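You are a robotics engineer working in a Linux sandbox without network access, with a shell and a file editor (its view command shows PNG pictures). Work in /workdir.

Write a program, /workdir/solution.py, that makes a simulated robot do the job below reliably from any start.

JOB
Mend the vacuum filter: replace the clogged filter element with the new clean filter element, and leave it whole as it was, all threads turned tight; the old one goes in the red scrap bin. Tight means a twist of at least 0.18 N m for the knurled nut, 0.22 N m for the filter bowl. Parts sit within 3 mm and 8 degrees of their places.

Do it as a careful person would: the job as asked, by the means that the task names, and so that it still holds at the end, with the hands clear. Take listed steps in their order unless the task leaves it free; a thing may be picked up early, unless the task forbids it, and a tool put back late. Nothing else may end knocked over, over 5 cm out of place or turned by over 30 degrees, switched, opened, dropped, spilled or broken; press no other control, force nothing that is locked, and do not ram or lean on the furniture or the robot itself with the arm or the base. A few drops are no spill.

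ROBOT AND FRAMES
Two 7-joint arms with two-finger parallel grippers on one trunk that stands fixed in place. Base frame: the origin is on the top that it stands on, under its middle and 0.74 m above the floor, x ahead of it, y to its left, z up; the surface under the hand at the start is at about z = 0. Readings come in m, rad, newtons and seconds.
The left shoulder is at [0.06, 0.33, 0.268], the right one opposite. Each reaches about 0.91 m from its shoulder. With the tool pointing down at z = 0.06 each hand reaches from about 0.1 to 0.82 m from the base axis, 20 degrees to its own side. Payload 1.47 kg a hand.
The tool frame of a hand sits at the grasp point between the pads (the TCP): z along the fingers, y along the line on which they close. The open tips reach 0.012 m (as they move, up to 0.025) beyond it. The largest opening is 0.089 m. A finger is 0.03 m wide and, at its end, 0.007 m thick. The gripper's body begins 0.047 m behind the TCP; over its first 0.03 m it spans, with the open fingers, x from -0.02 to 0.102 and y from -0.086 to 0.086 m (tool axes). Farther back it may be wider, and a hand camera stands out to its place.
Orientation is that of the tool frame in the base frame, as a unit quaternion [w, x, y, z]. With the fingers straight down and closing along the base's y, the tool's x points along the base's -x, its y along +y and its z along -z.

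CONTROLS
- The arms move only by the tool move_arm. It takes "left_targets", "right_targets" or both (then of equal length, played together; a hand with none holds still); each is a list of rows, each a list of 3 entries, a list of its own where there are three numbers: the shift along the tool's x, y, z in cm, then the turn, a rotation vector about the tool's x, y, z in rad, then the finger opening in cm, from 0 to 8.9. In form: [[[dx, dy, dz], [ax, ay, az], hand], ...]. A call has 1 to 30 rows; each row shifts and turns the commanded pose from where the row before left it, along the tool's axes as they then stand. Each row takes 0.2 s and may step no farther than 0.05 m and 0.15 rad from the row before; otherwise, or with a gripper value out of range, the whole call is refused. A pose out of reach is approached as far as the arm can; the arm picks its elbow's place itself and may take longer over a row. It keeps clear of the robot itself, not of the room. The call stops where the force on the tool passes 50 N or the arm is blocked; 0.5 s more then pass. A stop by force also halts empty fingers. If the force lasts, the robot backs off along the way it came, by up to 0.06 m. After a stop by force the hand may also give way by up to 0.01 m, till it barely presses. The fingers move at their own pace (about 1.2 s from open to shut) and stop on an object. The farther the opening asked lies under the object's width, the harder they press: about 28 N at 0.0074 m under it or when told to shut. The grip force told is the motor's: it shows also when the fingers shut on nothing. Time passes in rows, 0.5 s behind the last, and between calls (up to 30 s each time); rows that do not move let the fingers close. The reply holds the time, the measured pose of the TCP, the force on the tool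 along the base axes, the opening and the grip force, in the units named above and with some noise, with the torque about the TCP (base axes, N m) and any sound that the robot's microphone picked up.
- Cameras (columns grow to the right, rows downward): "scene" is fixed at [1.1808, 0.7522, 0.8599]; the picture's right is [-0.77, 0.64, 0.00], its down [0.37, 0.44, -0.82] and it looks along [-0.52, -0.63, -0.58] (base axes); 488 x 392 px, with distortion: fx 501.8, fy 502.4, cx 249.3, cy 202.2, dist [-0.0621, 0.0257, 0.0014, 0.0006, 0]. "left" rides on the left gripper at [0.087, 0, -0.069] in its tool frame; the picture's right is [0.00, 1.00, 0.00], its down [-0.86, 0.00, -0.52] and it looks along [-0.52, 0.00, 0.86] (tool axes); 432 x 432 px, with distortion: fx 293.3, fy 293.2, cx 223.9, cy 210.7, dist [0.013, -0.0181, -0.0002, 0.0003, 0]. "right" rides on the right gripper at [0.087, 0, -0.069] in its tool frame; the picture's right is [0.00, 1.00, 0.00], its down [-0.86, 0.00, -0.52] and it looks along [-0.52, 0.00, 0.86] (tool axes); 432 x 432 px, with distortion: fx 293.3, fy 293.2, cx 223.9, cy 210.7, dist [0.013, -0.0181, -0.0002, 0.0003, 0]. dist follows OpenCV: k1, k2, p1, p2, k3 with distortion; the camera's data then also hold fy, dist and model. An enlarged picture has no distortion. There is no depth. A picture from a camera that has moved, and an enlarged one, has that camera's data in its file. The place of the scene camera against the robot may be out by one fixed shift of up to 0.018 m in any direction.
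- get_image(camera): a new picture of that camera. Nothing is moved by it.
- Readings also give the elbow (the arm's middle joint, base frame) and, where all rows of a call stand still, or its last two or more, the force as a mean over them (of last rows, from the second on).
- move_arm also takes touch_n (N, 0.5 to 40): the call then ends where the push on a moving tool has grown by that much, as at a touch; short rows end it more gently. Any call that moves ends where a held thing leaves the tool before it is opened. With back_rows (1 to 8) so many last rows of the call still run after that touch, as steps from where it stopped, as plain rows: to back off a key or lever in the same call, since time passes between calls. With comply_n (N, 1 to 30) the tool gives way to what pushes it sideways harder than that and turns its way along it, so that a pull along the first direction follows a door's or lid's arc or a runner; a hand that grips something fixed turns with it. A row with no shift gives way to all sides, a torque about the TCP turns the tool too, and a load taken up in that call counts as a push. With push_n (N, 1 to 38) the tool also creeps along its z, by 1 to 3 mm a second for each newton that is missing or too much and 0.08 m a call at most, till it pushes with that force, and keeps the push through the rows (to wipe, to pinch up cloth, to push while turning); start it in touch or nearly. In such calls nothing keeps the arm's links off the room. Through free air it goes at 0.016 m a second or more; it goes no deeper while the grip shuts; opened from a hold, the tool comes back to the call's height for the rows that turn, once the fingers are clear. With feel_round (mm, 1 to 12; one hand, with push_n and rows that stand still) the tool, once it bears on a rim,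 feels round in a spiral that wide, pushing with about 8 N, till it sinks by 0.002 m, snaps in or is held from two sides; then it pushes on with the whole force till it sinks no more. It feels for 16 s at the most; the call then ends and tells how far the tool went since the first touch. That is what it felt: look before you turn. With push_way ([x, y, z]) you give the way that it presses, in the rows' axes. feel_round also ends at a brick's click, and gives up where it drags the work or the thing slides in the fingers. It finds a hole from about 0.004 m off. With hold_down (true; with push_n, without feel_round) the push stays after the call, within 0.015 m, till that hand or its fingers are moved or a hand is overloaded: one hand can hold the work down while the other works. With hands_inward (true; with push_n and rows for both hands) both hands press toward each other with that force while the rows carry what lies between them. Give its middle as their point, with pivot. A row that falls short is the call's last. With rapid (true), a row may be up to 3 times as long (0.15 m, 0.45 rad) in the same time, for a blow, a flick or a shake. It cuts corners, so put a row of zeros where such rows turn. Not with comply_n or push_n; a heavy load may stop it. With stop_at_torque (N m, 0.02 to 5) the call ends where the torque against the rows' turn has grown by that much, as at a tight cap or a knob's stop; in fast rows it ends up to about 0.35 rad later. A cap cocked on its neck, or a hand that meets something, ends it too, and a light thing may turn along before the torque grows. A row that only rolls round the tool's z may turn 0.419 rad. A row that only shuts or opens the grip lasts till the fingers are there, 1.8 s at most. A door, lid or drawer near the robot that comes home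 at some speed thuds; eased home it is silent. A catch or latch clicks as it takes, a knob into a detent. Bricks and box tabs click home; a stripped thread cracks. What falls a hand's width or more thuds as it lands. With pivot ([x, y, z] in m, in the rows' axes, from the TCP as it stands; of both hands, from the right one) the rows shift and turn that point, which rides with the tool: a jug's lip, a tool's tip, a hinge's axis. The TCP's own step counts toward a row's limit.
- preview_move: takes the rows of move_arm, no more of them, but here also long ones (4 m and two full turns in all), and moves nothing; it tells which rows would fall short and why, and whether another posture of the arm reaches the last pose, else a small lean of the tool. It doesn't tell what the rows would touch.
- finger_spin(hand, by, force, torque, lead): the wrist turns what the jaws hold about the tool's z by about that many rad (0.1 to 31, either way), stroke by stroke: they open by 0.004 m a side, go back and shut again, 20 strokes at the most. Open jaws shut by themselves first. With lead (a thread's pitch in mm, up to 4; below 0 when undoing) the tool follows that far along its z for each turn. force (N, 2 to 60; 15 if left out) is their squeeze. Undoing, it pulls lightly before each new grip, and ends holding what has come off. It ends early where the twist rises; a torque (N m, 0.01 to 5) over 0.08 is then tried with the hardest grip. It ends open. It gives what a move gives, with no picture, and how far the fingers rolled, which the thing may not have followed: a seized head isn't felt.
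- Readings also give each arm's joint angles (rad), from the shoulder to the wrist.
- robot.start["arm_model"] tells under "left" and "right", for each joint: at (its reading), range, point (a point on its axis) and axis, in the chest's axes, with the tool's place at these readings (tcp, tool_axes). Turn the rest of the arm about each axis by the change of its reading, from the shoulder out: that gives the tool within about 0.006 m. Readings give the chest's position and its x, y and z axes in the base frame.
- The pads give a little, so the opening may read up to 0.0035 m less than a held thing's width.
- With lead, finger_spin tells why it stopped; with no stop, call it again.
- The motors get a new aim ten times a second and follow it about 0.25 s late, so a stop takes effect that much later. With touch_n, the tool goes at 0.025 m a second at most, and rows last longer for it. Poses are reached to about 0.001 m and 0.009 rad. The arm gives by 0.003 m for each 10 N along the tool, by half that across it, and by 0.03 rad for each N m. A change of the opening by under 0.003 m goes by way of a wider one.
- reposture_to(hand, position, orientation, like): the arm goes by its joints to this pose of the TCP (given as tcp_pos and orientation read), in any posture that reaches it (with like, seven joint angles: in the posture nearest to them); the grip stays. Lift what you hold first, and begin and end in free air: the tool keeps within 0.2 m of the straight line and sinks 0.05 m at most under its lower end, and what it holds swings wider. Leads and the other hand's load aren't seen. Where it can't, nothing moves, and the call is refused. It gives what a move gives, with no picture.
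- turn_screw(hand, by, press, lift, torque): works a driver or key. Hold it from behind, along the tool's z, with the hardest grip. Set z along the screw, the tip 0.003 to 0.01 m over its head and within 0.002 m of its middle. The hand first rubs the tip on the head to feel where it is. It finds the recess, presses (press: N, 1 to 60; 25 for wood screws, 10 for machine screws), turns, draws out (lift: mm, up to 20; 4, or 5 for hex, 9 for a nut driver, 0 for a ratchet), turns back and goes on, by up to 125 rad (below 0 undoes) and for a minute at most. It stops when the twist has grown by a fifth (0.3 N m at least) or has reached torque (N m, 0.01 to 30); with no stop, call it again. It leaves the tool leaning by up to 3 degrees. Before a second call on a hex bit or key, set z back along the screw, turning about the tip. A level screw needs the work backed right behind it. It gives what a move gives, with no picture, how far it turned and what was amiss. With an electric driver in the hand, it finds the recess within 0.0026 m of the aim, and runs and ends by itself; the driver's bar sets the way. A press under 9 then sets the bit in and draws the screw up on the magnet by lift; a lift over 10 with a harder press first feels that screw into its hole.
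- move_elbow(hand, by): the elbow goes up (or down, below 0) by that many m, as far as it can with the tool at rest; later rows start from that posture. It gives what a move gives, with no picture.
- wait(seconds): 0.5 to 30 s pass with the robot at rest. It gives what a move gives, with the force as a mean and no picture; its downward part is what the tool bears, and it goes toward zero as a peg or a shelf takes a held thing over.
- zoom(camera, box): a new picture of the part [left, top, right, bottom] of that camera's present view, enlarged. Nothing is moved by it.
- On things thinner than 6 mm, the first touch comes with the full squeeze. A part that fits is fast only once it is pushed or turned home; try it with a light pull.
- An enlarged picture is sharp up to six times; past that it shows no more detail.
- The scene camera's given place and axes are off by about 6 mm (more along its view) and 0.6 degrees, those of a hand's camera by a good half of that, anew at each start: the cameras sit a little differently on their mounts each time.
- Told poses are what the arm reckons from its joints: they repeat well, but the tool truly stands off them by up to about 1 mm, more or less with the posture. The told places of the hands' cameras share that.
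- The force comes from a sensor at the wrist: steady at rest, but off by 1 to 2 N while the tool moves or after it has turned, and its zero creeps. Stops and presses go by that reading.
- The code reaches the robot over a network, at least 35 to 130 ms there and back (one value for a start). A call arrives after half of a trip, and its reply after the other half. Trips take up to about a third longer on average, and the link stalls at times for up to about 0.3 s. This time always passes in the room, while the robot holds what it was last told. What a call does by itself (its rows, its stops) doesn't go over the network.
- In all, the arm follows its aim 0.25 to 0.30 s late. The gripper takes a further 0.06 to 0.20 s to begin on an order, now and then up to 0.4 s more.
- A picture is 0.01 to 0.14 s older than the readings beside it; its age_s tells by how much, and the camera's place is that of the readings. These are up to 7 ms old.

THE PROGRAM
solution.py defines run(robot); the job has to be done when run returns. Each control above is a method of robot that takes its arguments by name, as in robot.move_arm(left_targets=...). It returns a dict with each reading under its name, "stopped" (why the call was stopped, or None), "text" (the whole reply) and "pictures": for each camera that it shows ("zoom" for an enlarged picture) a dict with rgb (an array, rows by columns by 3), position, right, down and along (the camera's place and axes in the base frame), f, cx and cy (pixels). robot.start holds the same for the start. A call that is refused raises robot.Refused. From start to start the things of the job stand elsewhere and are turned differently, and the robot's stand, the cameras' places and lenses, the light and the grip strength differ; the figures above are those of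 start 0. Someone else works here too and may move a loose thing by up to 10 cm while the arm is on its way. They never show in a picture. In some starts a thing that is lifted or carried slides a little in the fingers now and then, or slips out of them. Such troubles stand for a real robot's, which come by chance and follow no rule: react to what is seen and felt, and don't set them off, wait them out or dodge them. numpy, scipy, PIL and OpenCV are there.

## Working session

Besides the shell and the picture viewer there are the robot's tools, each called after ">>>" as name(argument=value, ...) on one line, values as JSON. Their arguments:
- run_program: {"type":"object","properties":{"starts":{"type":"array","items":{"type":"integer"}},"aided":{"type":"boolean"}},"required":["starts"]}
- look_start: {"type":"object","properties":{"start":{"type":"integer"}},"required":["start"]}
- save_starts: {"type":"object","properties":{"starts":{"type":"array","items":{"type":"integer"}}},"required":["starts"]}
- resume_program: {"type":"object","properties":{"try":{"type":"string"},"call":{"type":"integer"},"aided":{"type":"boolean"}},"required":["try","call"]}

Start 0 reads:
time_s: 0.0
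left_tcp_pos: [0.3707, 0.1255, 0.4064]
left_orientation: [0.0, 0.0, 1.0, 0.0]
left_wrist_force: [0.0, 0.0, 0.0]
left_torque: [0.0, 0.0, 0.0]
left_finger_gap: 0.0889
left_finger_force: 0.0
left_joint angles: [0.89, -0.335, -0.239, 1.854, -0.079, 1.614, -2.482]
left_elbow: [0.0391, 0.375, 0.5621]
right_tcp_pos: [0.3483, -0.1785, 0.3755]
right_orientation: [0.0, 0.0, 1.0, 0.0]
right_wrist_force: [0.0, 0.0, 0.0]
right_torque: [0.0, 0.0, 0.0]
right_finger_gap: 0.0889
right_finger_force: 0.1
right_joint angles: [0.445, -0.499, 0.028, 2.086, 0.014, 1.555, -2.672]
right_elbow: [-0.0252, -0.3691, 0.5501]
chest position: [-0.0001, 0.0, 0.2681]
chest axes: [[1.0, 0.0, 0.0], [0.0, 1.0, 0.0], [0.0, 0.0, 1.0]]
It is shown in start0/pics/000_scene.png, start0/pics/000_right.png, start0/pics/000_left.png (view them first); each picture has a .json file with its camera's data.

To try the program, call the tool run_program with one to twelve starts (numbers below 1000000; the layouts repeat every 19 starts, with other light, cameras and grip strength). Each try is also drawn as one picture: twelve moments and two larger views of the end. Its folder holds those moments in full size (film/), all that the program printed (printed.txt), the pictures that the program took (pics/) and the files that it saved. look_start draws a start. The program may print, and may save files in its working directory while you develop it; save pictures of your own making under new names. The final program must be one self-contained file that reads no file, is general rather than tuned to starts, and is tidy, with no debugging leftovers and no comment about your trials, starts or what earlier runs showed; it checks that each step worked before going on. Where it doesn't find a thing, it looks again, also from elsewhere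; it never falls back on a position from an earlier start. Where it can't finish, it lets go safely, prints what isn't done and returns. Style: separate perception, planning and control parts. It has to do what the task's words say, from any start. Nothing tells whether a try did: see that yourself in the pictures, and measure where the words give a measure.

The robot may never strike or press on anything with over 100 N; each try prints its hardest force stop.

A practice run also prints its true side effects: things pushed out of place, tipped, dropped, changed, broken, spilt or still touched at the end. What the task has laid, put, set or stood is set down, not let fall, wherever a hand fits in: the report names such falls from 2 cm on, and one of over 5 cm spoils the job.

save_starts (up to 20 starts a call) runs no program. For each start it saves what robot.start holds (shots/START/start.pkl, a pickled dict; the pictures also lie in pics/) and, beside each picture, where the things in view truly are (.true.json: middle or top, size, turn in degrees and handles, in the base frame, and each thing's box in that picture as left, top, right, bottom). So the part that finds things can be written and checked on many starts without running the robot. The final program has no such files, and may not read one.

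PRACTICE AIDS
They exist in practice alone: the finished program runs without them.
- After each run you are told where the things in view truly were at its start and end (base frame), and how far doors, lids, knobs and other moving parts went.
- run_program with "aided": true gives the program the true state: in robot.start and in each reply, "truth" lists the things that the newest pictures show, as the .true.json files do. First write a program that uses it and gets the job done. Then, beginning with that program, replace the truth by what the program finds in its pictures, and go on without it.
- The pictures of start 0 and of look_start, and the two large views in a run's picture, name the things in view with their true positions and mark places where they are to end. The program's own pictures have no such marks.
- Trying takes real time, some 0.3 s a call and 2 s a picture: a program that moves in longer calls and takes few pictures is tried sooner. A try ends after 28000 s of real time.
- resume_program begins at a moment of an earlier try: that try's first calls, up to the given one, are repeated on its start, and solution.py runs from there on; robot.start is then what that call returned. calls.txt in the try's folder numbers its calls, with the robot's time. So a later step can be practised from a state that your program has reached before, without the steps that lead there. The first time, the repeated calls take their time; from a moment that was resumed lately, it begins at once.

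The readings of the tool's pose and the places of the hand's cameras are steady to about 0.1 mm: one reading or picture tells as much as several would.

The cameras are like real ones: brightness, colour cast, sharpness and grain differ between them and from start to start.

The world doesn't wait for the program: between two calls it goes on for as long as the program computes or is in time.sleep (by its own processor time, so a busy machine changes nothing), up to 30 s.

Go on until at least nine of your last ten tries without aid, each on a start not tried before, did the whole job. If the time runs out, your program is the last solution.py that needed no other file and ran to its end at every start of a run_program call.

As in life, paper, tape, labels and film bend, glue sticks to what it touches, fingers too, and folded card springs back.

```bash
cd /workdir; ls -laR . | head -50; cat start0/pics/*.json; nproc; free -g; python3 -c "import cv2, scipy, numpy; print(cv2.__version__, scipy.__version__, numpy.__version__)"; pip list 2>/dev/null | head -80
```

```text
.:
total 16
drwxr-xr-x  4 agent agent 4096 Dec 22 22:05 .
drwxr-xr-x 22 root  root  4096 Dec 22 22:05 ..
drwxr-xr-x  2 agent agent 4096 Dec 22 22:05 pics
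drwxr-xr-x  3 agent agent 4096 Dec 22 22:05 start0

./pics:
total 8
drwxr-xr-x 2 agent agent 4096 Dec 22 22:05 .
drwxr-xr-x 4 agent agent 4096 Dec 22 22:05 ..

./start0:
total 12
drwxr-xr-x 3 agent agent 4096 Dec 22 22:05 .
drwxr-xr-x 4 agent agent 4096 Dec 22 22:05 ..
drwxr-xr-x 2 agent agent 4096 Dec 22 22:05 pics

./start0/pics:
total 744
drwxr-xr-x 2 agent agent   4096 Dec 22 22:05 .
drwxr-xr-x 3 agent agent   4096 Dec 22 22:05 ..
-rw-r--r-- 1 agent agent    273 Jan  1  1970 000_left.json
-rw-r--r-- 1 agent agent 235333 Jan  1  1970 000_left.png
-rw-r--r-- 1 agent agent    271 Jan  1  1970 000_right.json
-rw-r--r-- 1 agent agent 221822 Jan  1  1970 000_right.png
-rw-r--r-- 1 agent agent    276 Jan  1  1970 000_scene.json
-rw-r--r-- 1 agent agent 274667 Jan  1  1970 000_scene.png
{"position": [0.2841, 0.1249, 0.4766], "right": [-0.0011, 1.0, 0.0009], "down": [0.8563, 0.0005, 0.5163], "along": [0.5163, 0.0013, -0.8563], "f": 293.3, "cx": 223.9, "cy": 210.7, "fy": 293.2, "dist": [0.013, -0.0181, -0.0002, 0.0003, 0], "model": "radial", "age_s": 0.021}{"position": [0.2625, -0.1787, 0.4436], "right": [-0.0002, 1.0, 0.0003], "down": [0.8563, 0.0, 0.5164], "along": [0.5164, 0.0003, -0.8563], "f": 293.3, "cx": 223.9, "cy": 210.7, "fy": 293.2, "dist": [0.013, -0.0181, -0.0002, 0.0003, 0], "model": "radial", "age_s": 0.036}{"position": [1.1808, 0.7522, 0.8599], "right": [-0.7696, 0.6385, 0.0], "down": [0.3685, 0.4441, -0.8167], "along": [-0.5215, -0.6285, -0.5771], "f": 501.8, "cx": 249.3, "cy": 202.2, "fy": 502.4, "dist": [-0.0621, 0.0257, 0.0014, 0.0006, 0], "model": "radial", "age_s": 0.095}2
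               total        used        free      shared  buff/cache   available
Mem:               3           0           3           0           0           3
Swap:              0           0           0
4.12.0 1.16.1 2.3.5
```

View /workdir/start0/pics/000_scene.png

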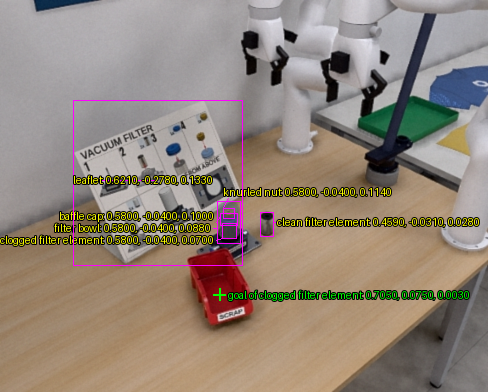

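View /workdir/start0/pics/000_right.png

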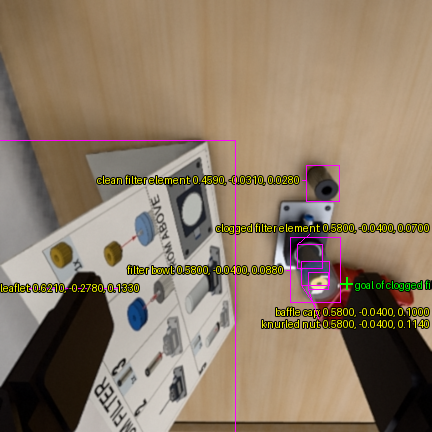

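View /workdir/start0/pics/000_left.png

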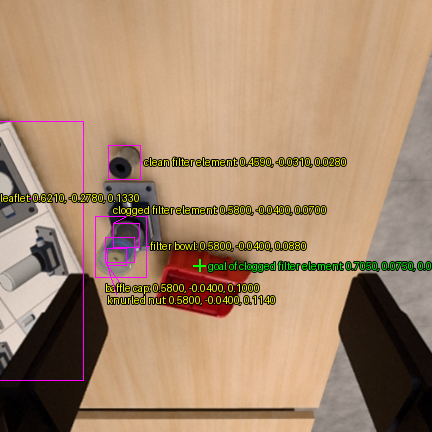

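>>> save_starts(starts=[0,1,2,3,4,5,6,7,8,9,10,11,12,13,14,15,16,17,18])

```text
shots/0: start.pkl, pics/000_scene.true.json, pics/000_right.true.json, pics/000_left.true.json
shots/1: start.pkl, pics/000_scene.true.json, pics/000_right.true.json, pics/000_left.true.json
shots/2: start.pkl, pics/000_scene.true.json, pics/000_right.true.json, pics/000_left.true.json
shots/3: start.pkl, pics/000_scene.true.json, pics/000_right.true.json, pics/000_left.true.json
shots/4: start.pkl, pics/000_scene.true.json, pics/000_right.true.json, pics/000_left.true.json
shots/5: start.pkl, pics/000_scene.true.json, pics/000_right.true.json, pics/000_left.true.json
shots/6: start.pkl, pics/000_scene.true.json, pics/000_right.true.json, pics/000_left.true.json
shots/7: start.pkl, pics/000_scene.true.json, pics/000_right.true.json, pics/000_left.true.json
shots/8: start.pkl, pics/000_scene.true.json, pics/000_right.true.json, pics/000_left.true.json
shots/9: start.pkl, pics/000_scene.true.json, pics/000_right.true.json, pics/000_left.true.json
shots/10: start.pkl, pics/000_scene.true.json, pics/000_right.true.json, pics/000_left.true.json
shots/11: start.pkl, pics/000_scene.true.json, pics/000_right.true.json, pics/000_left.true.json
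shots/12: start.pkl, pics/000_scene.true.json, pics/000_right.true.json, pics/000_left.true.json
shots/13: start.pkl, pics/000_scene.true.json, pics/000_right.true.json, pics/000_left.true.json
shots/14: start.pkl, pics/000_scene.true.json, pics/000_right.true.json, pics/000_left.true.json
shots/15: start.pkl, pics/000_scene.true.json, pics/000_right.true.json, pics/000_left.true.json
shots/16: start.pkl, pics/000_scene.true.json, pics/000_right.true.json, pics/000_left.true.json
shots/17: start.pkl, pics/000_scene.true.json, pics/000_right.true.json, pics/000_left.true.json
shots/18: start.pkl, pics/000_scene.true.json, pics/000_right.true.json, pics/000_left.true.json
```

```bash
cd /workdir; python3 -c "
import json,pickle
for s in range(19):
    d=json.load(open(f'shots/{s}/pics/000_scene.true.json'))
    p=pickle.load(open(f'shots/{s}/start.pkl','rb'))
    print(s, p['left_tcp_pos'],p['right_tcp_pos'],p['pictures']['scene']['position'],p['chest position'], p['pictures']['scene']['rgb'].shape, p['pictures']['left']['rgb'].shape,p['pictures']['left']['f'])
    for t in (d if isinstance(d,list) else d.get('things',d)):
        print('   ',t)
"
```

```text
0 [0.3707, 0.1255, 0.4064] [0.3483, -0.1785, 0.3755] [1.1808 0.7522 0.8599] [-0.0001, 0.0, 0.2681] (392, 488, 3) (432, 432, 3) 293.3
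    {'name': 'clean filter element', 'centre': [0.459, -0.031, 0.028], 'size': [0.034, 0.034, 0.056], 'yaw': 105.0, 'tilt': 0, 'foot_top_z': [0.0, 0.056], 'box': [260, 212, 273, 236]}
    {'name': 'baffle cap', 'centre': [0.58, -0.04, 0.1], 'size': [0.041, 0.041, 0.012], 'yaw': 180.0, 'tilt': 0, 'foot_top_z': [0.094, 0.106], 'box': [220, 213, 237, 225]}
    {'name': 'knurled nut', 'centre': [0.58, -0.04, 0.114], 'size': [0.026, 0.026, 0.016], 'yaw': 180.0, 'tilt': 0, 'foot_top_z': [0.106, 0.122], 'box': [223, 208, 234, 218]}
    {'name': 'filter bowl', 'centre': [0.58, -0.04, 0.088], 'size': [0.056, 0.056, 0.092], 'yaw': 180.0, 'tilt': 0, 'foot_top_z': [0.042, 0.134], 'box': [217, 201, 240, 243]}
    {'name': 'clogged filter element', 'centre': [0.58, -0.04, 0.07], 'size': [0.034, 0.034, 0.056], 'yaw': -180.0, 'tilt': 0, 'foot_top_z': [0.042, 0.098], 'box': [222, 223, 236, 238]}
    {'name': 'red scrap bin', 'top': [0.705, 0.075, 0.003], 'size': [0.076, 0.12], 'yaw': 162.0}
    {'name': 'leaflet', 'centre': [0.621, -0.278, 0.133], 'size': [0.42, 0.193, 0.265], 'yaw': -173.0, 'tilt': 0, 'foot_top_z': [0.0, 0.265], 'box': [73, 100, 242, 265]}
1 [0.3658, 0.1404, 0.3841] [0.4068, -0.2208, 0.3256] [0.857  0.398  0.8081] [-0.0001, 0.0003, 0.2683] (392, 488, 3) (432, 432, 3) 293.3
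    {'name': 'clean filter element', 'centre': [0.527, 0.042, 0.028], 'size': [0.034, 0.034, 0.056], 'yaw': -81.0, 'tilt': 0, 'foot_top_z': [0.0, 0.056], 'box': [261, 247, 280, 277]}
    {'name': 'baffle cap', 'centre': [0.58, -0.04, 0.1], 'size': [0.041, 0.041, 0.012], 'yaw': 180.0, 'tilt': 0, 'foot_top_z': [0.094, 0.106], 'box': [212, 219, 233, 238]}
    {'name': 'knurled nut', 'centre': [0.58, -0.04, 0.114], 'size': [0.026, 0.026, 0.016], 'yaw': 180.0, 'tilt': 0, 'foot_top_z': [0.106, 0.122], 'box': [215, 215, 230, 230]}
    {'name': 'filter bowl', 'centre': [0.58, -0.04, 0.088], 'size': [0.056, 0.056, 0.092], 'yaw': 180.0, 'tilt': 0, 'foot_top_z': [0.042, 0.134], 'box': [207, 206, 238, 257]}
    {'name': 'clogged filter element', 'centre': [0.58, -0.04, 0.07], 'size': [0.034, 0.034, 0.056], 'yaw': -180.0, 'tilt': 0, 'foot_top_z': [0.042, 0.098], 'box': [214, 234, 232, 251]}
    {'name': 'red scrap bin', 'top': [0.726, -0.014, 0.003], 'size': [0.076, 0.12], 'yaw': -163.0}
    {'name': 'leaflet', 'centre': [0.691, -0.272, 0.133], 'size': [0.42, 0.193, 0.265], 'yaw': -162.0, 'tilt': 0, 'foot_top_z': [0.0, 0.265], 'box': [-5, 56, 214, 306]}
2 [0.3534, 0.5343, 0.3378] [0.3907, 0.0299, 0.3267] [-0.1302 -0.1857  0.8858] [0.0, -0.0002, 0.2679] (392, 488, 3) (432, 432, 3) 293.3
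    {'name': 'clean filter element', 'centre': [0.191, -0.025, 0.028], 'size': [0.034, 0.034, 0.056], 'yaw': 159.0, 'tilt': 0, 'foot_top_z': [0.0, 0.056], 'box': [266, 287, 283, 312]}
    {'name': 'baffle cap', 'centre': [0.29, 0.18, 0.1], 'size': [0.041, 0.041, 0.012], 'yaw': -90.0, 'tilt': 0, 'foot_top_z': [0.094, 0.106], 'box': [221, 200, 238, 216]}
    {'name': 'knurled nut', 'centre': [0.29, 0.18, 0.114], 'size': [0.026, 0.026, 0.016], 'yaw': -90.0, 'tilt': 0, 'foot_top_z': [0.106, 0.122], 'box': [223, 198, 235, 209]}
    {'name': 'filter bowl', 'centre': [0.29, 0.18, 0.088], 'size': [0.056, 0.056, 0.092], 'yaw': -90.0, 'tilt': 0, 'foot_top_z': [0.042, 0.134], 'box': [217, 190, 242, 230]}
    {'name': 'clogged filter element', 'centre': [0.29, 0.18, 0.07], 'size': [0.034, 0.034, 0.056], 'yaw': -90.0, 'tilt': 0, 'foot_top_z': [0.042, 0.098], 'box': [223, 213, 237, 225]}
    {'name': 'red scrap bin', 'top': [0.301, 0.442, 0.003], 'size': [0.076, 0.12], 'yaw': -91.0}
    {'name': 'leaflet', 'centre': [0.561, 0.056, 0.133], 'size': [0.42, 0.193, 0.265], 'yaw': -95.0, 'tilt': 0, 'foot_top_z': [0.0, 0.265], 'box': [247, 66, 417, 253]}
    {'name': 'red scrap bin', 'centre': [0.288, 0.443, 0.038], 'size': [0.102, 0.17, 0.075], 'yaw': -91.0, 'tilt': 0, 'foot_top_z': [0.0, 0.075], 'box': [137, 139, 187, 201]}
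3 [0.3769, 0.1059, 0.3851] [0.3386, -0.1955, 0.4086] [0.283  0.7205 0.6004] [0.0002, 0.0, 0.2679] (392, 488, 3) (432, 432, 3) 293.3
    {'name': 'clean filter element', 'centre': [0.163, -0.254, 0.028], 'size': [0.034, 0.034, 0.056], 'yaw': -131.0, 'tilt': 0, 'foot_top_z': [0.0, 0.056], 'box': [285, 168, 301, 197]}
    {'name': 'baffle cap', 'centre': [0.29, -0.07, 0.1], 'size': [0.041, 0.041, 0.012], 'yaw': -90.0, 'tilt': 0, 'foot_top_z': [0.094, 0.106], 'box': [226, 192, 248, 207]}
    {'name': 'knurled nut', 'centre': [0.29, -0.07, 0.114], 'size': [0.026, 0.026, 0.016], 'yaw': -90.0, 'tilt': 0, 'foot_top_z': [0.106, 0.122], 'box': [231, 185, 244, 198]}
    {'name': 'filter bowl', 'centre': [0.29, -0.07, 0.088], 'size': [0.056, 0.056, 0.092], 'yaw': -90.0, 'tilt': 0, 'foot_top_z': [0.042, 0.134], 'box': [222, 177, 253, 232]}
    {'name': 'clogged filter element', 'centre': [0.29, -0.07, 0.07], 'size': [0.034, 0.034, 0.056], 'yaw': -90.0, 'tilt': 0, 'foot_top_z': [0.042, 0.098], 'box': [228, 205, 247, 226]}
    {'name': 'leaflet', 'centre': [0.546, 0.027, 0.133], 'size': [0.42, 0.193, 0.265], 'yaw': -109.0, 'tilt': 0, 'foot_top_z': [0.0, 0.265], 'box': [-5, 93, 192, 379]}
    {'name': 'red scrap bin', 'centre': [0.227, 0.222, 0.038], 'size': [0.102, 0.17, 0.075], 'yaw': -117.0, 'tilt': 0, 'foot_top_z': [0.0, 0.075], 'box': [215, 284, 347, 391]}
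4 [0.3674, 0.1373, 0.3734] [0.3759, -0.1095, 0.368] [-0.2853 -0.4327  0.6823] [0.0001, -0.0, 0.268] (392, 488, 3) (432, 432, 3) 293.3
    {'name': 'clean filter element', 'centre': [0.244, -0.21, 0.028], 'size': [0.034, 0.034, 0.056], 'yaw': -163.0, 'tilt': 0, 'foot_top_z': [0.0, 0.056]}
    {'name': 'baffle cap', 'centre': [0.29, 0.03, 0.1], 'size': [0.041, 0.041, 0.012], 'yaw': -90.0, 'tilt': 0, 'foot_top_z': [0.094, 0.106], 'box': [303, 232, 326, 249]}
    {'name': 'knurled nut', 'centre': [0.29, 0.03, 0.114], 'size': [0.026, 0.026, 0.016], 'yaw': -90.0, 'tilt': 0, 'foot_top_z': [0.106, 0.122], 'box': [308, 226, 323, 240]}
    {'name': 'filter bowl', 'centre': [0.29, 0.03, 0.088], 'size': [0.056, 0.056, 0.092], 'yaw': -90.0, 'tilt': 0, 'foot_top_z': [0.042, 0.134], 'box': [297, 218, 331, 273]}
    {'name': 'clogged filter element', 'centre': [0.29, 0.03, 0.07], 'size': [0.034, 0.034, 0.056], 'yaw': -90.0, 'tilt': 0, 'foot_top_z': [0.042, 0.098], 'box': [304, 246, 323, 267]}
    {'name': 'leaflet', 'centre': [0.522, 0.07, 0.133], 'size': [0.42, 0.193, 0.265], 'yaw': -100.0, 'tilt': 0, 'foot_top_z': [0.0, 0.265], 'box': [278, 81, 490, 276]}
    {'name': 'red scrap bin', 'centre': [0.192, 0.195, 0.038], 'size': [0.102, 0.17, 0.075], 'yaw': -99.0, 'tilt': 0, 'foot_top_z': [0.0, 0.075], 'box': [173, 208, 266, 282]}
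5 [0.3743, 0.1158, 0.3898] [0.3411, -0.1904, 0.336] [-0.1441  0.3013  0.7993] [-0.0001, 0.0, 0.2679] (392, 488, 3) (432, 432, 3) 293.3
    {'name': 'clean filter element', 'centre': [0.519, -0.107, 0.028], 'size': [0.034, 0.034, 0.056], 'yaw': 29.0, 'tilt': 0, 'foot_top_z': [0.0, 0.056], 'box': [236, 155, 250, 182]}
    {'name': 'baffle cap', 'centre': [0.39, -0.07, 0.1], 'size': [0.041, 0.041, 0.012], 'yaw': -90.0, 'tilt': 0, 'foot_top_z': [0.094, 0.106], 'box': [251, 180, 271, 195]}
    {'name': 'knurled nut', 'centre': [0.39, -0.07, 0.114], 'size': [0.026, 0.026, 0.016], 'yaw': -90.0, 'tilt': 0, 'foot_top_z': [0.106, 0.122], 'box': [254, 175, 267, 188]}
    {'name': 'filter bowl', 'centre': [0.39, -0.07, 0.088], 'size': [0.056, 0.056, 0.092], 'yaw': -90.0, 'tilt': 0, 'foot_top_z': [0.042, 0.134], 'box': [247, 166, 274, 214]}
    {'name': 'clogged filter element', 'centre': [0.39, -0.07, 0.07], 'size': [0.034, 0.034, 0.056], 'yaw': -90.0, 'tilt': 0, 'foot_top_z': [0.042, 0.098], 'box': [253, 193, 268, 208]}
    {'name': 'red scrap bin', 'top': [0.239, 0.077, 0.003], 'size': [0.076, 0.12], 'yaw': -62.0}
    {'name': 'red scrap bin', 'centre': [0.227, 0.071, 0.038], 'size': [0.102, 0.17, 0.075], 'yaw': -62.0, 'tilt': 0, 'foot_top_z': [0.0, 0.075], 'box': [196, 244, 298, 333]}
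    {'name': 'leaflet', 'centre': [0.679, 0.005, 0.133], 'size': [0.42, 0.193, 0.265], 'yaw': -83.0, 'tilt': 0, 'foot_top_z': [0.0, 0.265], 'box': [70, 26, 259, 219]}
6 [0.3733, 0.1202, 0.3333] [0.3649, -0.1427, 0.4175] [1.3496 0.372  1.0393] [0.0001, -0.0, 0.2681] (392, 488, 3) (432, 432, 3) 293.3
    {'name': 'clean filter element', 'centre': [0.441, 0.005, 0.028], 'size': [0.034, 0.034, 0.056], 'yaw': 81.0, 'tilt': 0, 'foot_top_z': [0.0, 0.056], 'box': [268, 196, 282, 218]}
    {'name': 'baffle cap', 'centre': [0.58, -0.04, 0.1], 'size': [0.041, 0.041, 0.012], 'yaw': 180.0, 'tilt': 0, 'foot_top_z': [0.094, 0.106], 'box': [229, 211, 245, 224]}
    {'name': 'knurled nut', 'centre': [0.58, -0.04, 0.114], 'size': [0.026, 0.026, 0.016], 'yaw': 180.0, 'tilt': 0, 'foot_top_z': [0.106, 0.122], 'box': [232, 207, 242, 218]}
    {'name': 'filter bowl', 'centre': [0.58, -0.04, 0.088], 'size': [0.056, 0.056, 0.092], 'yaw': 180.0, 'tilt': 0, 'foot_top_z': [0.042, 0.134], 'box': [225, 200, 248, 240]}
    {'name': 'clogged filter element', 'centre': [0.58, -0.04, 0.07], 'size': [0.034, 0.034, 0.056], 'yaw': -180.0, 'tilt': 0, 'foot_top_z': [0.042, 0.098], 'box': [231, 222, 243, 235]}
    {'name': 'red scrap bin', 'top': [0.809, -0.001, 0.003], 'size': [0.076, 0.12], 'yaw': -149.0}
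7 [0.3577, 0.3897, 0.3465] [0.4339, -0.33, 0.3564] [-0.2756 -0.5266  0.8649] [-0.0, 0.0001, 0.2678] (392, 488, 3) (432, 432, 3) 293.3
    {'name': 'clean filter element', 'centre': [0.031, -0.082, 0.028], 'size': [0.034, 0.034, 0.056], 'yaw': 27.0, 'tilt': 0, 'foot_top_z': [0.0, 0.056], 'box': [300, 334, 322, 367]}
    {'name': 'baffle cap', 'centre': [0.14, 0.08, 0.1], 'size': [0.041, 0.041, 0.012], 'yaw': -90.0, 'tilt': 0, 'foot_top_z': [0.094, 0.106], 'box': [313, 241, 334, 258]}
    {'name': 'knurled nut', 'centre': [0.14, 0.08, 0.114], 'size': [0.026, 0.026, 0.016], 'yaw': -90.0, 'tilt': 0, 'foot_top_z': [0.106, 0.122], 'box': [317, 237, 331, 250]}
    {'name': 'filter bowl', 'centre': [0.14, 0.08, 0.088], 'size': [0.056, 0.056, 0.092], 'yaw': -90.0, 'tilt': 0, 'foot_top_z': [0.042, 0.134], 'box': [307, 228, 339, 277]}
    {'name': 'clogged filter element', 'centre': [0.14, 0.08, 0.07], 'size': [0.034, 0.034, 0.056], 'yaw': -90.0, 'tilt': 0, 'foot_top_z': [0.042, 0.098], 'box': [313, 253, 331, 271]}
    {'name': 'leaflet', 'centre': [0.39, 0.2, 0.133], 'size': [0.42, 0.193, 0.265], 'yaw': -96.0, 'tilt': 0, 'foot_top_z': [0.0, 0.265], 'box': [316, 77, 488, 287]}
8 [0.3651, 0.1414, 0.3958] [0.3412, -0.192, 0.3784] [-0.1584  0.3087  0.8679] [-0.0, 0.0001, 0.2679] (392, 488, 3) (432, 432, 3) 293.3
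    {'name': 'clean filter element', 'centre': [0.192, -0.131, 0.028], 'size': [0.034, 0.034, 0.056], 'yaw': -73.0, 'tilt': 0, 'foot_top_z': [0.0, 0.056], 'box': [297, 217, 316, 245]}
    {'name': 'baffle cap', 'centre': [0.24, -0.02, 0.1], 'size': [0.041, 0.041, 0.012], 'yaw': -90.0, 'tilt': 0, 'foot_top_z': [0.094, 0.106], 'box': [240, 216, 261, 235]}
    {'name': 'knurled nut', 'centre': [0.24, -0.02, 0.114], 'size': [0.026, 0.026, 0.016], 'yaw': -90.0, 'tilt': 0, 'foot_top_z': [0.106, 0.122], 'box': [244, 212, 258, 226]}
    {'name': 'filter bowl', 'centre': [0.24, -0.02, 0.088], 'size': [0.056, 0.056, 0.092], 'yaw': -90.0, 'tilt': 0, 'foot_top_z': [0.042, 0.134], 'box': [237, 203, 266, 252]}
    {'name': 'clogged filter element', 'centre': [0.24, -0.02, 0.07], 'size': [0.034, 0.034, 0.056], 'yaw': -90.0, 'tilt': 0, 'foot_top_z': [0.042, 0.098], 'box': [242, 231, 260, 246]}
    {'name': 'red scrap bin', 'top': [0.236, 0.164, 0.003], 'size': [0.076, 0.12], 'yaw': -112.0}
    {'name': 'leaflet', 'centre': [0.471, -0.115, 0.133], 'size': [0.42, 0.193, 0.265], 'yaw': -88.0, 'tilt': 0, 'foot_top_z': [0.0, 0.265], 'box': [109, 27, 312, 238]}
    {'name': 'red scrap bin', 'centre': [0.224, 0.169, 0.038], 'size': [0.102, 0.17, 0.075], 'yaw': -112.0, 'tilt': 0, 'foot_top_z': [0.0, 0.075], 'box': [142, 247, 215, 352]}
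9 [0.3798, 0.0954, 0.3865] [0.3826, -0.2612, 0.3364] [0.4131 0.5867 0.5818] [0.0, 0.0001, 0.268] (392, 488, 3) (432, 432, 3) 293.3
    {'name': 'clean filter element', 'centre': [0.12, -0.118, 0.028], 'size': [0.034, 0.034, 0.056], 'yaw': 5.0, 'tilt': 0, 'foot_top_z': [0.0, 0.056], 'box': [265, 209, 281, 238]}
    {'name': 'baffle cap', 'centre': [0.226, -0.042, 0.1], 'size': [0.041, 0.041, 0.012], 'yaw': -135.0, 'tilt': 0, 'foot_top_z': [0.094, 0.106], 'box': [226, 219, 248, 234]}
    {'name': 'knurled nut', 'centre': [0.226, -0.042, 0.114], 'size': [0.026, 0.026, 0.016], 'yaw': -135.0, 'tilt': 0, 'foot_top_z': [0.106, 0.122], 'box': [229, 213, 243, 225]}
    {'name': 'filter bowl', 'centre': [0.226, -0.042, 0.088], 'size': [0.056, 0.056, 0.092], 'yaw': -135.0, 'tilt': 0, 'foot_top_z': [0.042, 0.134], 'box': [222, 203, 252, 258]}
    {'name': 'clogged filter element', 'centre': [0.226, -0.042, 0.07], 'size': [0.034, 0.034, 0.056], 'yaw': -135.0, 'tilt': 0, 'foot_top_z': [0.042, 0.098], 'box': [229, 232, 246, 252]}
    {'name': 'red scrap bin', 'top': [0.353, 0.044, 0.003], 'size': [0.076, 0.12], 'yaw': -174.0}
    {'name': 'leaflet', 'centre': [0.393, -0.265, 0.133], 'size': [0.42, 0.193, 0.265], 'yaw': -143.0, 'tilt': 0, 'foot_top_z': [0.0, 0.265], 'box': [10, 84, 227, 291]}
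    {'name': 'red scrap bin', 'centre': [0.351, 0.057, 0.038], 'size': [0.102, 0.17, 0.075], 'yaw': -174.0, 'tilt': 0, 'foot_top_z': [0.0, 0.075], 'box': [144, 249, 232, 353]}
10 [0.3712, 0.1252, 0.4034] [0.3397, -0.1945, 0.379] [-0.2595 -0.2149  0.7555] [-0.0, -0.0001, 0.2679] (392, 488, 3) (432, 432, 3) 293.3
    {'name': 'clean filter element', 'centre': [0.24, -0.178, 0.028], 'size': [0.034, 0.034, 0.056], 'yaw': 14.0, 'tilt': 0, 'foot_top_z': [0.0, 0.056], 'box': [351, 300, 375, 332]}
    {'name': 'baffle cap', 'centre': [0.29, -0.07, 0.1], 'size': [0.041, 0.041, 0.012], 'yaw': -90.0, 'tilt': 0, 'foot_top_z': [0.094, 0.106], 'box': [313, 243, 336, 262]}
    {'name': 'knurled nut', 'centre': [0.29, -0.07, 0.114], 'size': [0.026, 0.026, 0.016], 'yaw': -90.0, 'tilt': 0, 'foot_top_z': [0.106, 0.122], 'box': [318, 240, 333, 253]}
    {'name': 'filter bowl', 'centre': [0.29, -0.07, 0.088], 'size': [0.056, 0.056, 0.092], 'yaw': -90.0, 'tilt': 0, 'foot_top_z': [0.042, 0.134], 'box': [306, 229, 341, 282]}
    {'name': 'clogged filter element', 'centre': [0.29, -0.07, 0.07], 'size': [0.034, 0.034, 0.056], 'yaw': -90.0, 'tilt': 0, 'foot_top_z': [0.042, 0.098], 'box': [312, 258, 332, 276]}
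    {'name': 'red scrap bin', 'top': [0.228, 0.152, 0.003], 'size': [0.076, 0.12], 'yaw': -90.0}
    {'name': 'leaflet', 'centre': [0.52, -0.075, 0.133], 'size': [0.42, 0.193, 0.265], 'yaw': -108.0, 'tilt': 0, 'foot_top_z': [0.0, 0.265], 'box': [269, 76, 494, 293]}
    {'name': 'red scrap bin', 'centre': [0.215, 0.152, 0.038], 'size': [0.102, 0.17, 0.075], 'yaw': -90.0, 'tilt': 0, 'foot_top_z': [0.0, 0.075], 'box': [165, 210, 248, 297]}
11 [0.3107, 0.2384, 0.4059] [0.3737, -0.1176, 0.3783] [-0.2848 -0.3603  0.6527] [-0.0001, 0.0001, 0.2678] (392, 488, 3) (432, 432, 3) 293.3
    {'name': 'clean filter element', 'centre': [0.1, -0.097, 0.028], 'size': [0.034, 0.034, 0.056], 'yaw': -174.0, 'tilt': 0, 'foot_top_z': [0.0, 0.056], 'box': [254, 319, 275, 357]}
    {'name': 'baffle cap', 'centre': [0.297, 0.028, 0.1], 'size': [0.041, 0.041, 0.012], 'yaw': -135.0, 'tilt': 0, 'foot_top_z': [0.094, 0.106], 'box': [260, 212, 281, 228]}
    {'name': 'knurled nut', 'centre': [0.297, 0.028, 0.114], 'size': [0.026, 0.026, 0.016], 'yaw': -135.0, 'tilt': 0, 'foot_top_z': [0.106, 0.122], 'box': [264, 206, 277, 218]}
    {'name': 'filter bowl', 'centre': [0.297, 0.028, 0.088], 'size': [0.056, 0.056, 0.092], 'yaw': -135.0, 'tilt': 0, 'foot_top_z': [0.042, 0.134], 'box': [256, 198, 285, 249]}
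    {'name': 'clogged filter element', 'centre': [0.297, 0.028, 0.07], 'size': [0.034, 0.034, 0.056], 'yaw': -135.0, 'tilt': 0, 'foot_top_z': [0.042, 0.098], 'box': [261, 225, 278, 243]}
    {'name': 'red scrap bin', 'top': [0.432, 0.267, 0.003], 'size': [0.076, 0.12], 'yaw': -164.0}
    {'name': 'leaflet', 'centre': [0.445, -0.168, 0.133], 'size': [0.42, 0.193, 0.265], 'yaw': -115.0, 'tilt': 0, 'foot_top_z': [0.0, 0.265], 'box': [293, 100, 502, 272]}
    {'name': 'red scrap bin', 'centre': [0.428, 0.28, 0.038], 'size': [0.102, 0.17, 0.075], 'yaw': -164.0, 'tilt': 0, 'foot_top_z': [0.0, 0.075], 'box': [180, 152, 254, 204]}
12 [0.3672, 0.1364, 0.3125] [0.3775, -0.1036, 0.3604] [ 0.1676 -0.6575  0.6337] [0.0, -0.0001, 0.268] (392, 488, 3) (432, 432, 3) 293.3
    {'name': 'clean filter element', 'centre': [0.351, -0.197, 0.028], 'size': [0.034, 0.034, 0.056], 'yaw': 36.0, 'tilt': 0, 'foot_top_z': [0.0, 0.056], 'box': [264, 318, 288, 359]}
    {'name': 'baffle cap', 'centre': [0.39, 0.03, 0.1], 'size': [0.041, 0.041, 0.012], 'yaw': -90.0, 'tilt': 0, 'foot_top_z': [0.094, 0.106], 'box': [242, 206, 265, 223]}
    {'name': 'knurled nut', 'centre': [0.39, 0.03, 0.114], 'size': [0.026, 0.026, 0.016], 'yaw': -90.0, 'tilt': 0, 'foot_top_z': [0.106, 0.122], 'box': [246, 200, 260, 212]}
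    {'name': 'filter bowl', 'centre': [0.39, 0.03, 0.088], 'size': [0.056, 0.056, 0.092], 'yaw': -90.0, 'tilt': 0, 'foot_top_z': [0.042, 0.134], 'box': [237, 190, 269, 247]}
    {'name': 'clogged filter element', 'centre': [0.39, 0.03, 0.07], 'size': [0.034, 0.034, 0.056], 'yaw': -90.0, 'tilt': 0, 'foot_top_z': [0.042, 0.098], 'box': [243, 219, 262, 241]}
    {'name': 'red scrap bin', 'top': [0.263, 0.193, 0.003], 'size': [0.076, 0.12], 'yaw': -128.0}
    {'name': 'red scrap bin', 'centre': [0.253, 0.201, 0.038], 'size': [0.102, 0.17, 0.075], 'yaw': -128.0, 'tilt': 0, 'foot_top_z': [0.0, 0.075], 'box': [119, 173, 210, 238]}
    {'name': 'leaflet', 'centre': [0.698, 0.007, 0.133], 'size': [0.42, 0.193, 0.265], 'yaw': -87.0, 'tilt': 0, 'foot_top_z': [0.0, 0.265], 'box': [311, 70, 505, 315]}
13 [0.3595, 0.1554, 0.4018] [0.3518, -0.172, 0.3591] [0.9832 0.4401 0.7755] [0.0002, 0.0, 0.2681] (392, 488, 3) (432, 432, 3) 293.3
    {'name': 'clean filter element', 'centre': [0.471, -0.062, 0.028], 'size': [0.034, 0.034, 0.056], 'yaw': -112.0, 'tilt': 0, 'foot_top_z': [0.0, 0.056], 'box': [232, 194, 246, 219]}
    {'name': 'baffle cap', 'centre': [0.58, -0.04, 0.1], 'size': [0.041, 0.041, 0.012], 'yaw': 180.0, 'tilt': 0, 'foot_top_z': [0.094, 0.106], 'box': [202, 208, 221, 224]}
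    {'name': 'knurled nut', 'centre': [0.58, -0.04, 0.114], 'size': [0.026, 0.026, 0.016], 'yaw': 180.0, 'tilt': 0, 'foot_top_z': [0.106, 0.122], 'box': [205, 204, 217, 216]}
    {'name': 'filter bowl', 'centre': [0.58, -0.04, 0.088], 'size': [0.056, 0.056, 0.092], 'yaw': 180.0, 'tilt': 0, 'foot_top_z': [0.042, 0.134], 'box': [198, 196, 225, 242]}
    {'name': 'clogged filter element', 'centre': [0.58, -0.04, 0.07], 'size': [0.034, 0.034, 0.056], 'yaw': -180.0, 'tilt': 0, 'foot_top_z': [0.042, 0.098], 'box': [205, 220, 221, 237]}
    {'name': 'red scrap bin', 'top': [0.749, 0.053, 0.003], 'size': [0.076, 0.12], 'yaw': -159.0}
    {'name': 'leaflet', 'centre': [0.538, -0.303, 0.133], 'size': [0.42, 0.193, 0.265], 'yaw': -174.0, 'tilt': 0, 'foot_top_z': [0.0, 0.265], 'box': [48, 59, 234, 249]}
14 [0.3692, 0.1299, 0.4023] [0.3303, -0.2107, 0.3721] [-0.1454 -0.3772  0.7362] [-0.0003, -0.0001, 0.2679] (392, 488, 3) (432, 432, 3) 293.3
    {'name': 'clean filter element', 'centre': [0.402, -0.211, 0.028], 'size': [0.034, 0.034, 0.056], 'yaw': 16.0, 'tilt': 0, 'foot_top_z': [0.0, 0.056], 'box': [383, 293, 408, 326]}
    {'name': 'baffle cap', 'centre': [0.39, -0.07, 0.1], 'size': [0.041, 0.041, 0.012], 'yaw': -90.0, 'tilt': 0, 'foot_top_z': [0.094, 0.106], 'box': [326, 238, 348, 257]}
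    {'name': 'knurled nut', 'centre': [0.39, -0.07, 0.114], 'size': [0.026, 0.026, 0.016], 'yaw': -90.0, 'tilt': 0, 'foot_top_z': [0.106, 0.122], 'box': [331, 234, 345, 247]}
    {'name': 'filter bowl', 'centre': [0.39, -0.07, 0.088], 'size': [0.056, 0.056, 0.092], 'yaw': -90.0, 'tilt': 0, 'foot_top_z': [0.042, 0.134], 'box': [319, 225, 354, 277]}
    {'name': 'clogged filter element', 'centre': [0.39, -0.07, 0.07], 'size': [0.034, 0.034, 0.056], 'yaw': -90.0, 'tilt': 0, 'foot_top_z': [0.042, 0.098], 'box': [325, 252, 345, 271]}
    {'name': 'red scrap bin', 'top': [0.268, 0.176, 0.003], 'size': [0.076, 0.12], 'yaw': -93.0}
    {'name': 'red scrap bin', 'centre': [0.255, 0.177, 0.038], 'size': [0.102, 0.17, 0.075], 'yaw': -93.0, 'tilt': 0, 'foot_top_z': [0.0, 0.075], 'box': [158, 199, 247, 275]}
    {'name': 'leaflet', 'centre': [0.594, -0.022, 0.133], 'size': [0.42, 0.193, 0.265], 'yaw': -94.0, 'tilt': 0, 'foot_top_z': [0.0, 0.265], 'box': [278, 82, 500, 299]}
15 [0.3644, 0.1437, 0.4136] [0.3561, -0.1625, 0.3327] [0.1641 0.6393 0.6673] [0.0001, -0.0, 0.2679] (392, 488, 3) (432, 432, 3) 293.3
    {'name': 'clean filter element', 'centre': [0.204, -0.167, 0.028], 'size': [0.034, 0.034, 0.056], 'yaw': 8.0, 'tilt': 0, 'foot_top_z': [0.0, 0.056], 'box': [319, 182, 336, 209]}
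    {'name': 'baffle cap', 'centre': [0.24, -0.02, 0.1], 'size': [0.041, 0.041, 0.012], 'yaw': -90.0, 'tilt': 0, 'foot_top_z': [0.094, 0.106], 'box': [294, 200, 314, 217]}
    {'name': 'knurled nut', 'centre': [0.24, -0.02, 0.114], 'size': [0.026, 0.026, 0.016], 'yaw': -90.0, 'tilt': 0, 'foot_top_z': [0.106, 0.122], 'box': [298, 196, 312, 208]}
    {'name': 'filter bowl', 'centre': [0.24, -0.02, 0.088], 'size': [0.056, 0.056, 0.092], 'yaw': -90.0, 'tilt': 0, 'foot_top_z': [0.042, 0.134], 'box': [288, 188, 319, 238]}
    {'name': 'clogged filter element', 'centre': [0.24, -0.02, 0.07], 'size': [0.034, 0.034, 0.056], 'yaw': -90.0, 'tilt': 0, 'foot_top_z': [0.042, 0.098], 'box': [294, 213, 312, 232]}
    {'name': 'leaflet', 'centre': [0.537, 0.0, 0.133], 'size': [0.42, 0.193, 0.265], 'yaw': -98.0, 'tilt': 0, 'foot_top_z': [0.0, 0.265], 'box': [52, 79, 246, 307]}
    {'name': 'red scrap bin', 'centre': [0.173, 0.17, 0.038], 'size': [0.102, 0.17, 0.075], 'yaw': -87.0, 'tilt': 0, 'foot_top_z': [0.0, 0.075], 'box': [268, 266, 368, 349]}
16 [0.3644, 0.1431, 0.3955] [0.3617, -0.1503, 0.3733] [-0.3238  0.1892  0.8491] [-0.0001, -0.0001, 0.268] (392, 488, 3) (432, 432, 3) 293.3
    {'name': 'clean filter element', 'centre': [0.481, -0.087, 0.028], 'size': [0.034, 0.034, 0.056], 'yaw': 172.0, 'tilt': 0, 'foot_top_z': [0.0, 0.056], 'box': [297, 269, 313, 298]}
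    {'name': 'baffle cap', 'centre': [0.58, -0.04, 0.1], 'size': [0.041, 0.041, 0.012], 'yaw': 180.0, 'tilt': 0, 'foot_top_z': [0.094, 0.106], 'box': [267, 230, 285, 241]}
    {'name': 'knurled nut', 'centre': [0.58, -0.04, 0.114], 'size': [0.026, 0.026, 0.016], 'yaw': 180.0, 'tilt': 0, 'foot_top_z': [0.106, 0.122], 'box': [271, 224, 282, 234]}
    {'name': 'filter bowl', 'centre': [0.58, -0.04, 0.088], 'size': [0.056, 0.056, 0.092], 'yaw': 180.0, 'tilt': 0, 'foot_top_z': [0.042, 0.134], 'box': [264, 217, 289, 261]}
    {'name': 'clogged filter element', 'centre': [0.58, -0.04, 0.07], 'size': [0.034, 0.034, 0.056], 'yaw': -180.0, 'tilt': 0, 'foot_top_z': [0.042, 0.098], 'box': [269, 240, 283, 256]}
    {'name': 'leaflet', 'centre': [0.636, -0.286, 0.133], 'size': [0.42, 0.193, 0.265], 'yaw': -164.0, 'tilt': 0, 'foot_top_z': [0.0, 0.265], 'box': [290, 114, 460, 305]}
17 [0.3824, 0.0845, 0.3235] [0.3564, -0.1621, 0.3325] [0.0653 0.6071 0.6703] [0.0, 0.0001, 0.2679] (392, 488, 3) (432, 432, 3) 293.3
    {'name': 'clean filter element', 'centre': [0.392, -0.205, 0.028], 'size': [0.034, 0.034, 0.056], 'yaw': 96.0, 'tilt': 0, 'foot_top_z': [0.0, 0.056], 'box': [317, 113, 337, 143]}
    {'name': 'baffle cap', 'centre': [0.39, -0.07, 0.1], 'size': [0.041, 0.041, 0.012], 'yaw': -90.0, 'tilt': 0, 'foot_top_z': [0.094, 0.106], 'box': [288, 126, 311, 143]}
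    {'name': 'knurled nut', 'centre': [0.39, -0.07, 0.114], 'size': [0.026, 0.026, 0.016], 'yaw': -90.0, 'tilt': 0, 'foot_top_z': [0.106, 0.122], 'box': [293, 120, 307, 133]}
    {'name': 'filter bowl', 'centre': [0.39, -0.07, 0.088], 'size': [0.056, 0.056, 0.092], 'yaw': -90.0, 'tilt': 0, 'foot_top_z': [0.042, 0.134], 'box': [282, 110, 316, 167]}
    {'name': 'clogged filter element', 'centre': [0.39, -0.07, 0.07], 'size': [0.034, 0.034, 0.056], 'yaw': -90.0, 'tilt': 0, 'foot_top_z': [0.042, 0.098], 'box': [288, 139, 308, 160]}
    {'name': 'red scrap bin', 'top': [0.33, 0.196, 0.003], 'size': [0.076, 0.12], 'yaw': -56.0}
    {'name': 'red scrap bin', 'centre': [0.319, 0.189, 0.038], 'size': [0.102, 0.17, 0.075], 'yaw': -56.0, 'tilt': 0, 'foot_top_z': [0.0, 0.075], 'box': [200, 224, 314, 304]}
    {'name': 'leaflet', 'centre': [0.676, -0.112, 0.133], 'size': [0.42, 0.193, 0.265], 'yaw': -99.0, 'tilt': 0, 'foot_top_z': [0.0, 0.265], 'box': [72, -4, 286, 184]}
18 [0.3772, 0.1047, 0.4139] [0.3503, -0.1748, 0.3271] [1.2404 0.4215 0.5976] [0.0, -0.0001, 0.2681] (392, 488, 3) (432, 432, 3) 293.3
    {'name': 'clean filter element', 'centre': [0.47, -0.062, 0.028], 'size': [0.034, 0.034, 0.056], 'yaw': -159.0, 'tilt': 0, 'foot_top_z': [0.0, 0.056], 'box': [242, 195, 256, 223]}
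    {'name': 'baffle cap', 'centre': [0.58, -0.04, 0.1], 'size': [0.041, 0.041, 0.012], 'yaw': 180.0, 'tilt': 0, 'foot_top_z': [0.094, 0.106], 'box': [220, 200, 240, 213]}
    {'name': 'knurled nut', 'centre': [0.58, -0.04, 0.114], 'size': [0.026, 0.026, 0.016], 'yaw': 180.0, 'tilt': 0, 'foot_top_z': [0.106, 0.122], 'box': [224, 194, 237, 205]}
    {'name': 'filter bowl', 'centre': [0.58, -0.04, 0.088], 'size': [0.056, 0.056, 0.092], 'yaw': 180.0, 'tilt': 0, 'foot_top_z': [0.042, 0.134], 'box': [216, 186, 244, 236]}
    {'name': 'clogged filter element', 'centre': [0.58, -0.04, 0.07], 'size': [0.034, 0.034, 0.056], 'yaw': -180.0, 'tilt': 0, 'foot_top_z': [0.042, 0.098], 'box': [222, 211, 239, 230]}
    {'name': 'red scrap bin', 'top': [0.861, 0.05, 0.003], 'size': [0.076, 0.12], 'yaw': 163.0}
    {'name': 'leaflet', 'centre': [0.629, -0.257, 0.133], 'size': [0.42, 0.193, 0.265], 'yaw': -169.0, 'tilt': 0, 'foot_top_z': [0.0, 0.265], 'box': [33, 88, 217, 293]}
```

```bash
cd /workdir; mkdir -p dev; cat > dev/mont.py <<'E'
import pickle,numpy as np,cv2
def mont(ims,nc):
    h=max(i.shape[0] for i in ims); w=max(i.shape[1] for i in ims)
    nr=(len(ims)+nc-1)//nc
    M=np.zeros((nr*h,nc*w,3),np.uint8)
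    for k,i in enumerate(ims):
        M[(k//nc)*h:(k//nc)*h+i.shape[0],(k%nc)*w:(k%nc)*w+i.shape[1]]=i
    return M
def save(n,im): cv2.imwrite(n,im[...,::-1])
if __name__=='__main__':
    for g in range(5):
        ims=[]
        for s in range(g*4,min(19,g*4+4)):
            p=pickle.load(open(f'shots/{s}/start.pkl','rb'))
            for c in ('scene','right','left'):
                im=p['pictures'][c]['rgb'].copy()
                cv2.putText(im,f'{s} {c}',(5,20),0,0.6,(0,255,0),2)
                ims.append(im)
        save(f'dev/m{g}.png',mont(ims,3))
E
python3 dev/mont.py
```

```text
(no output)
```

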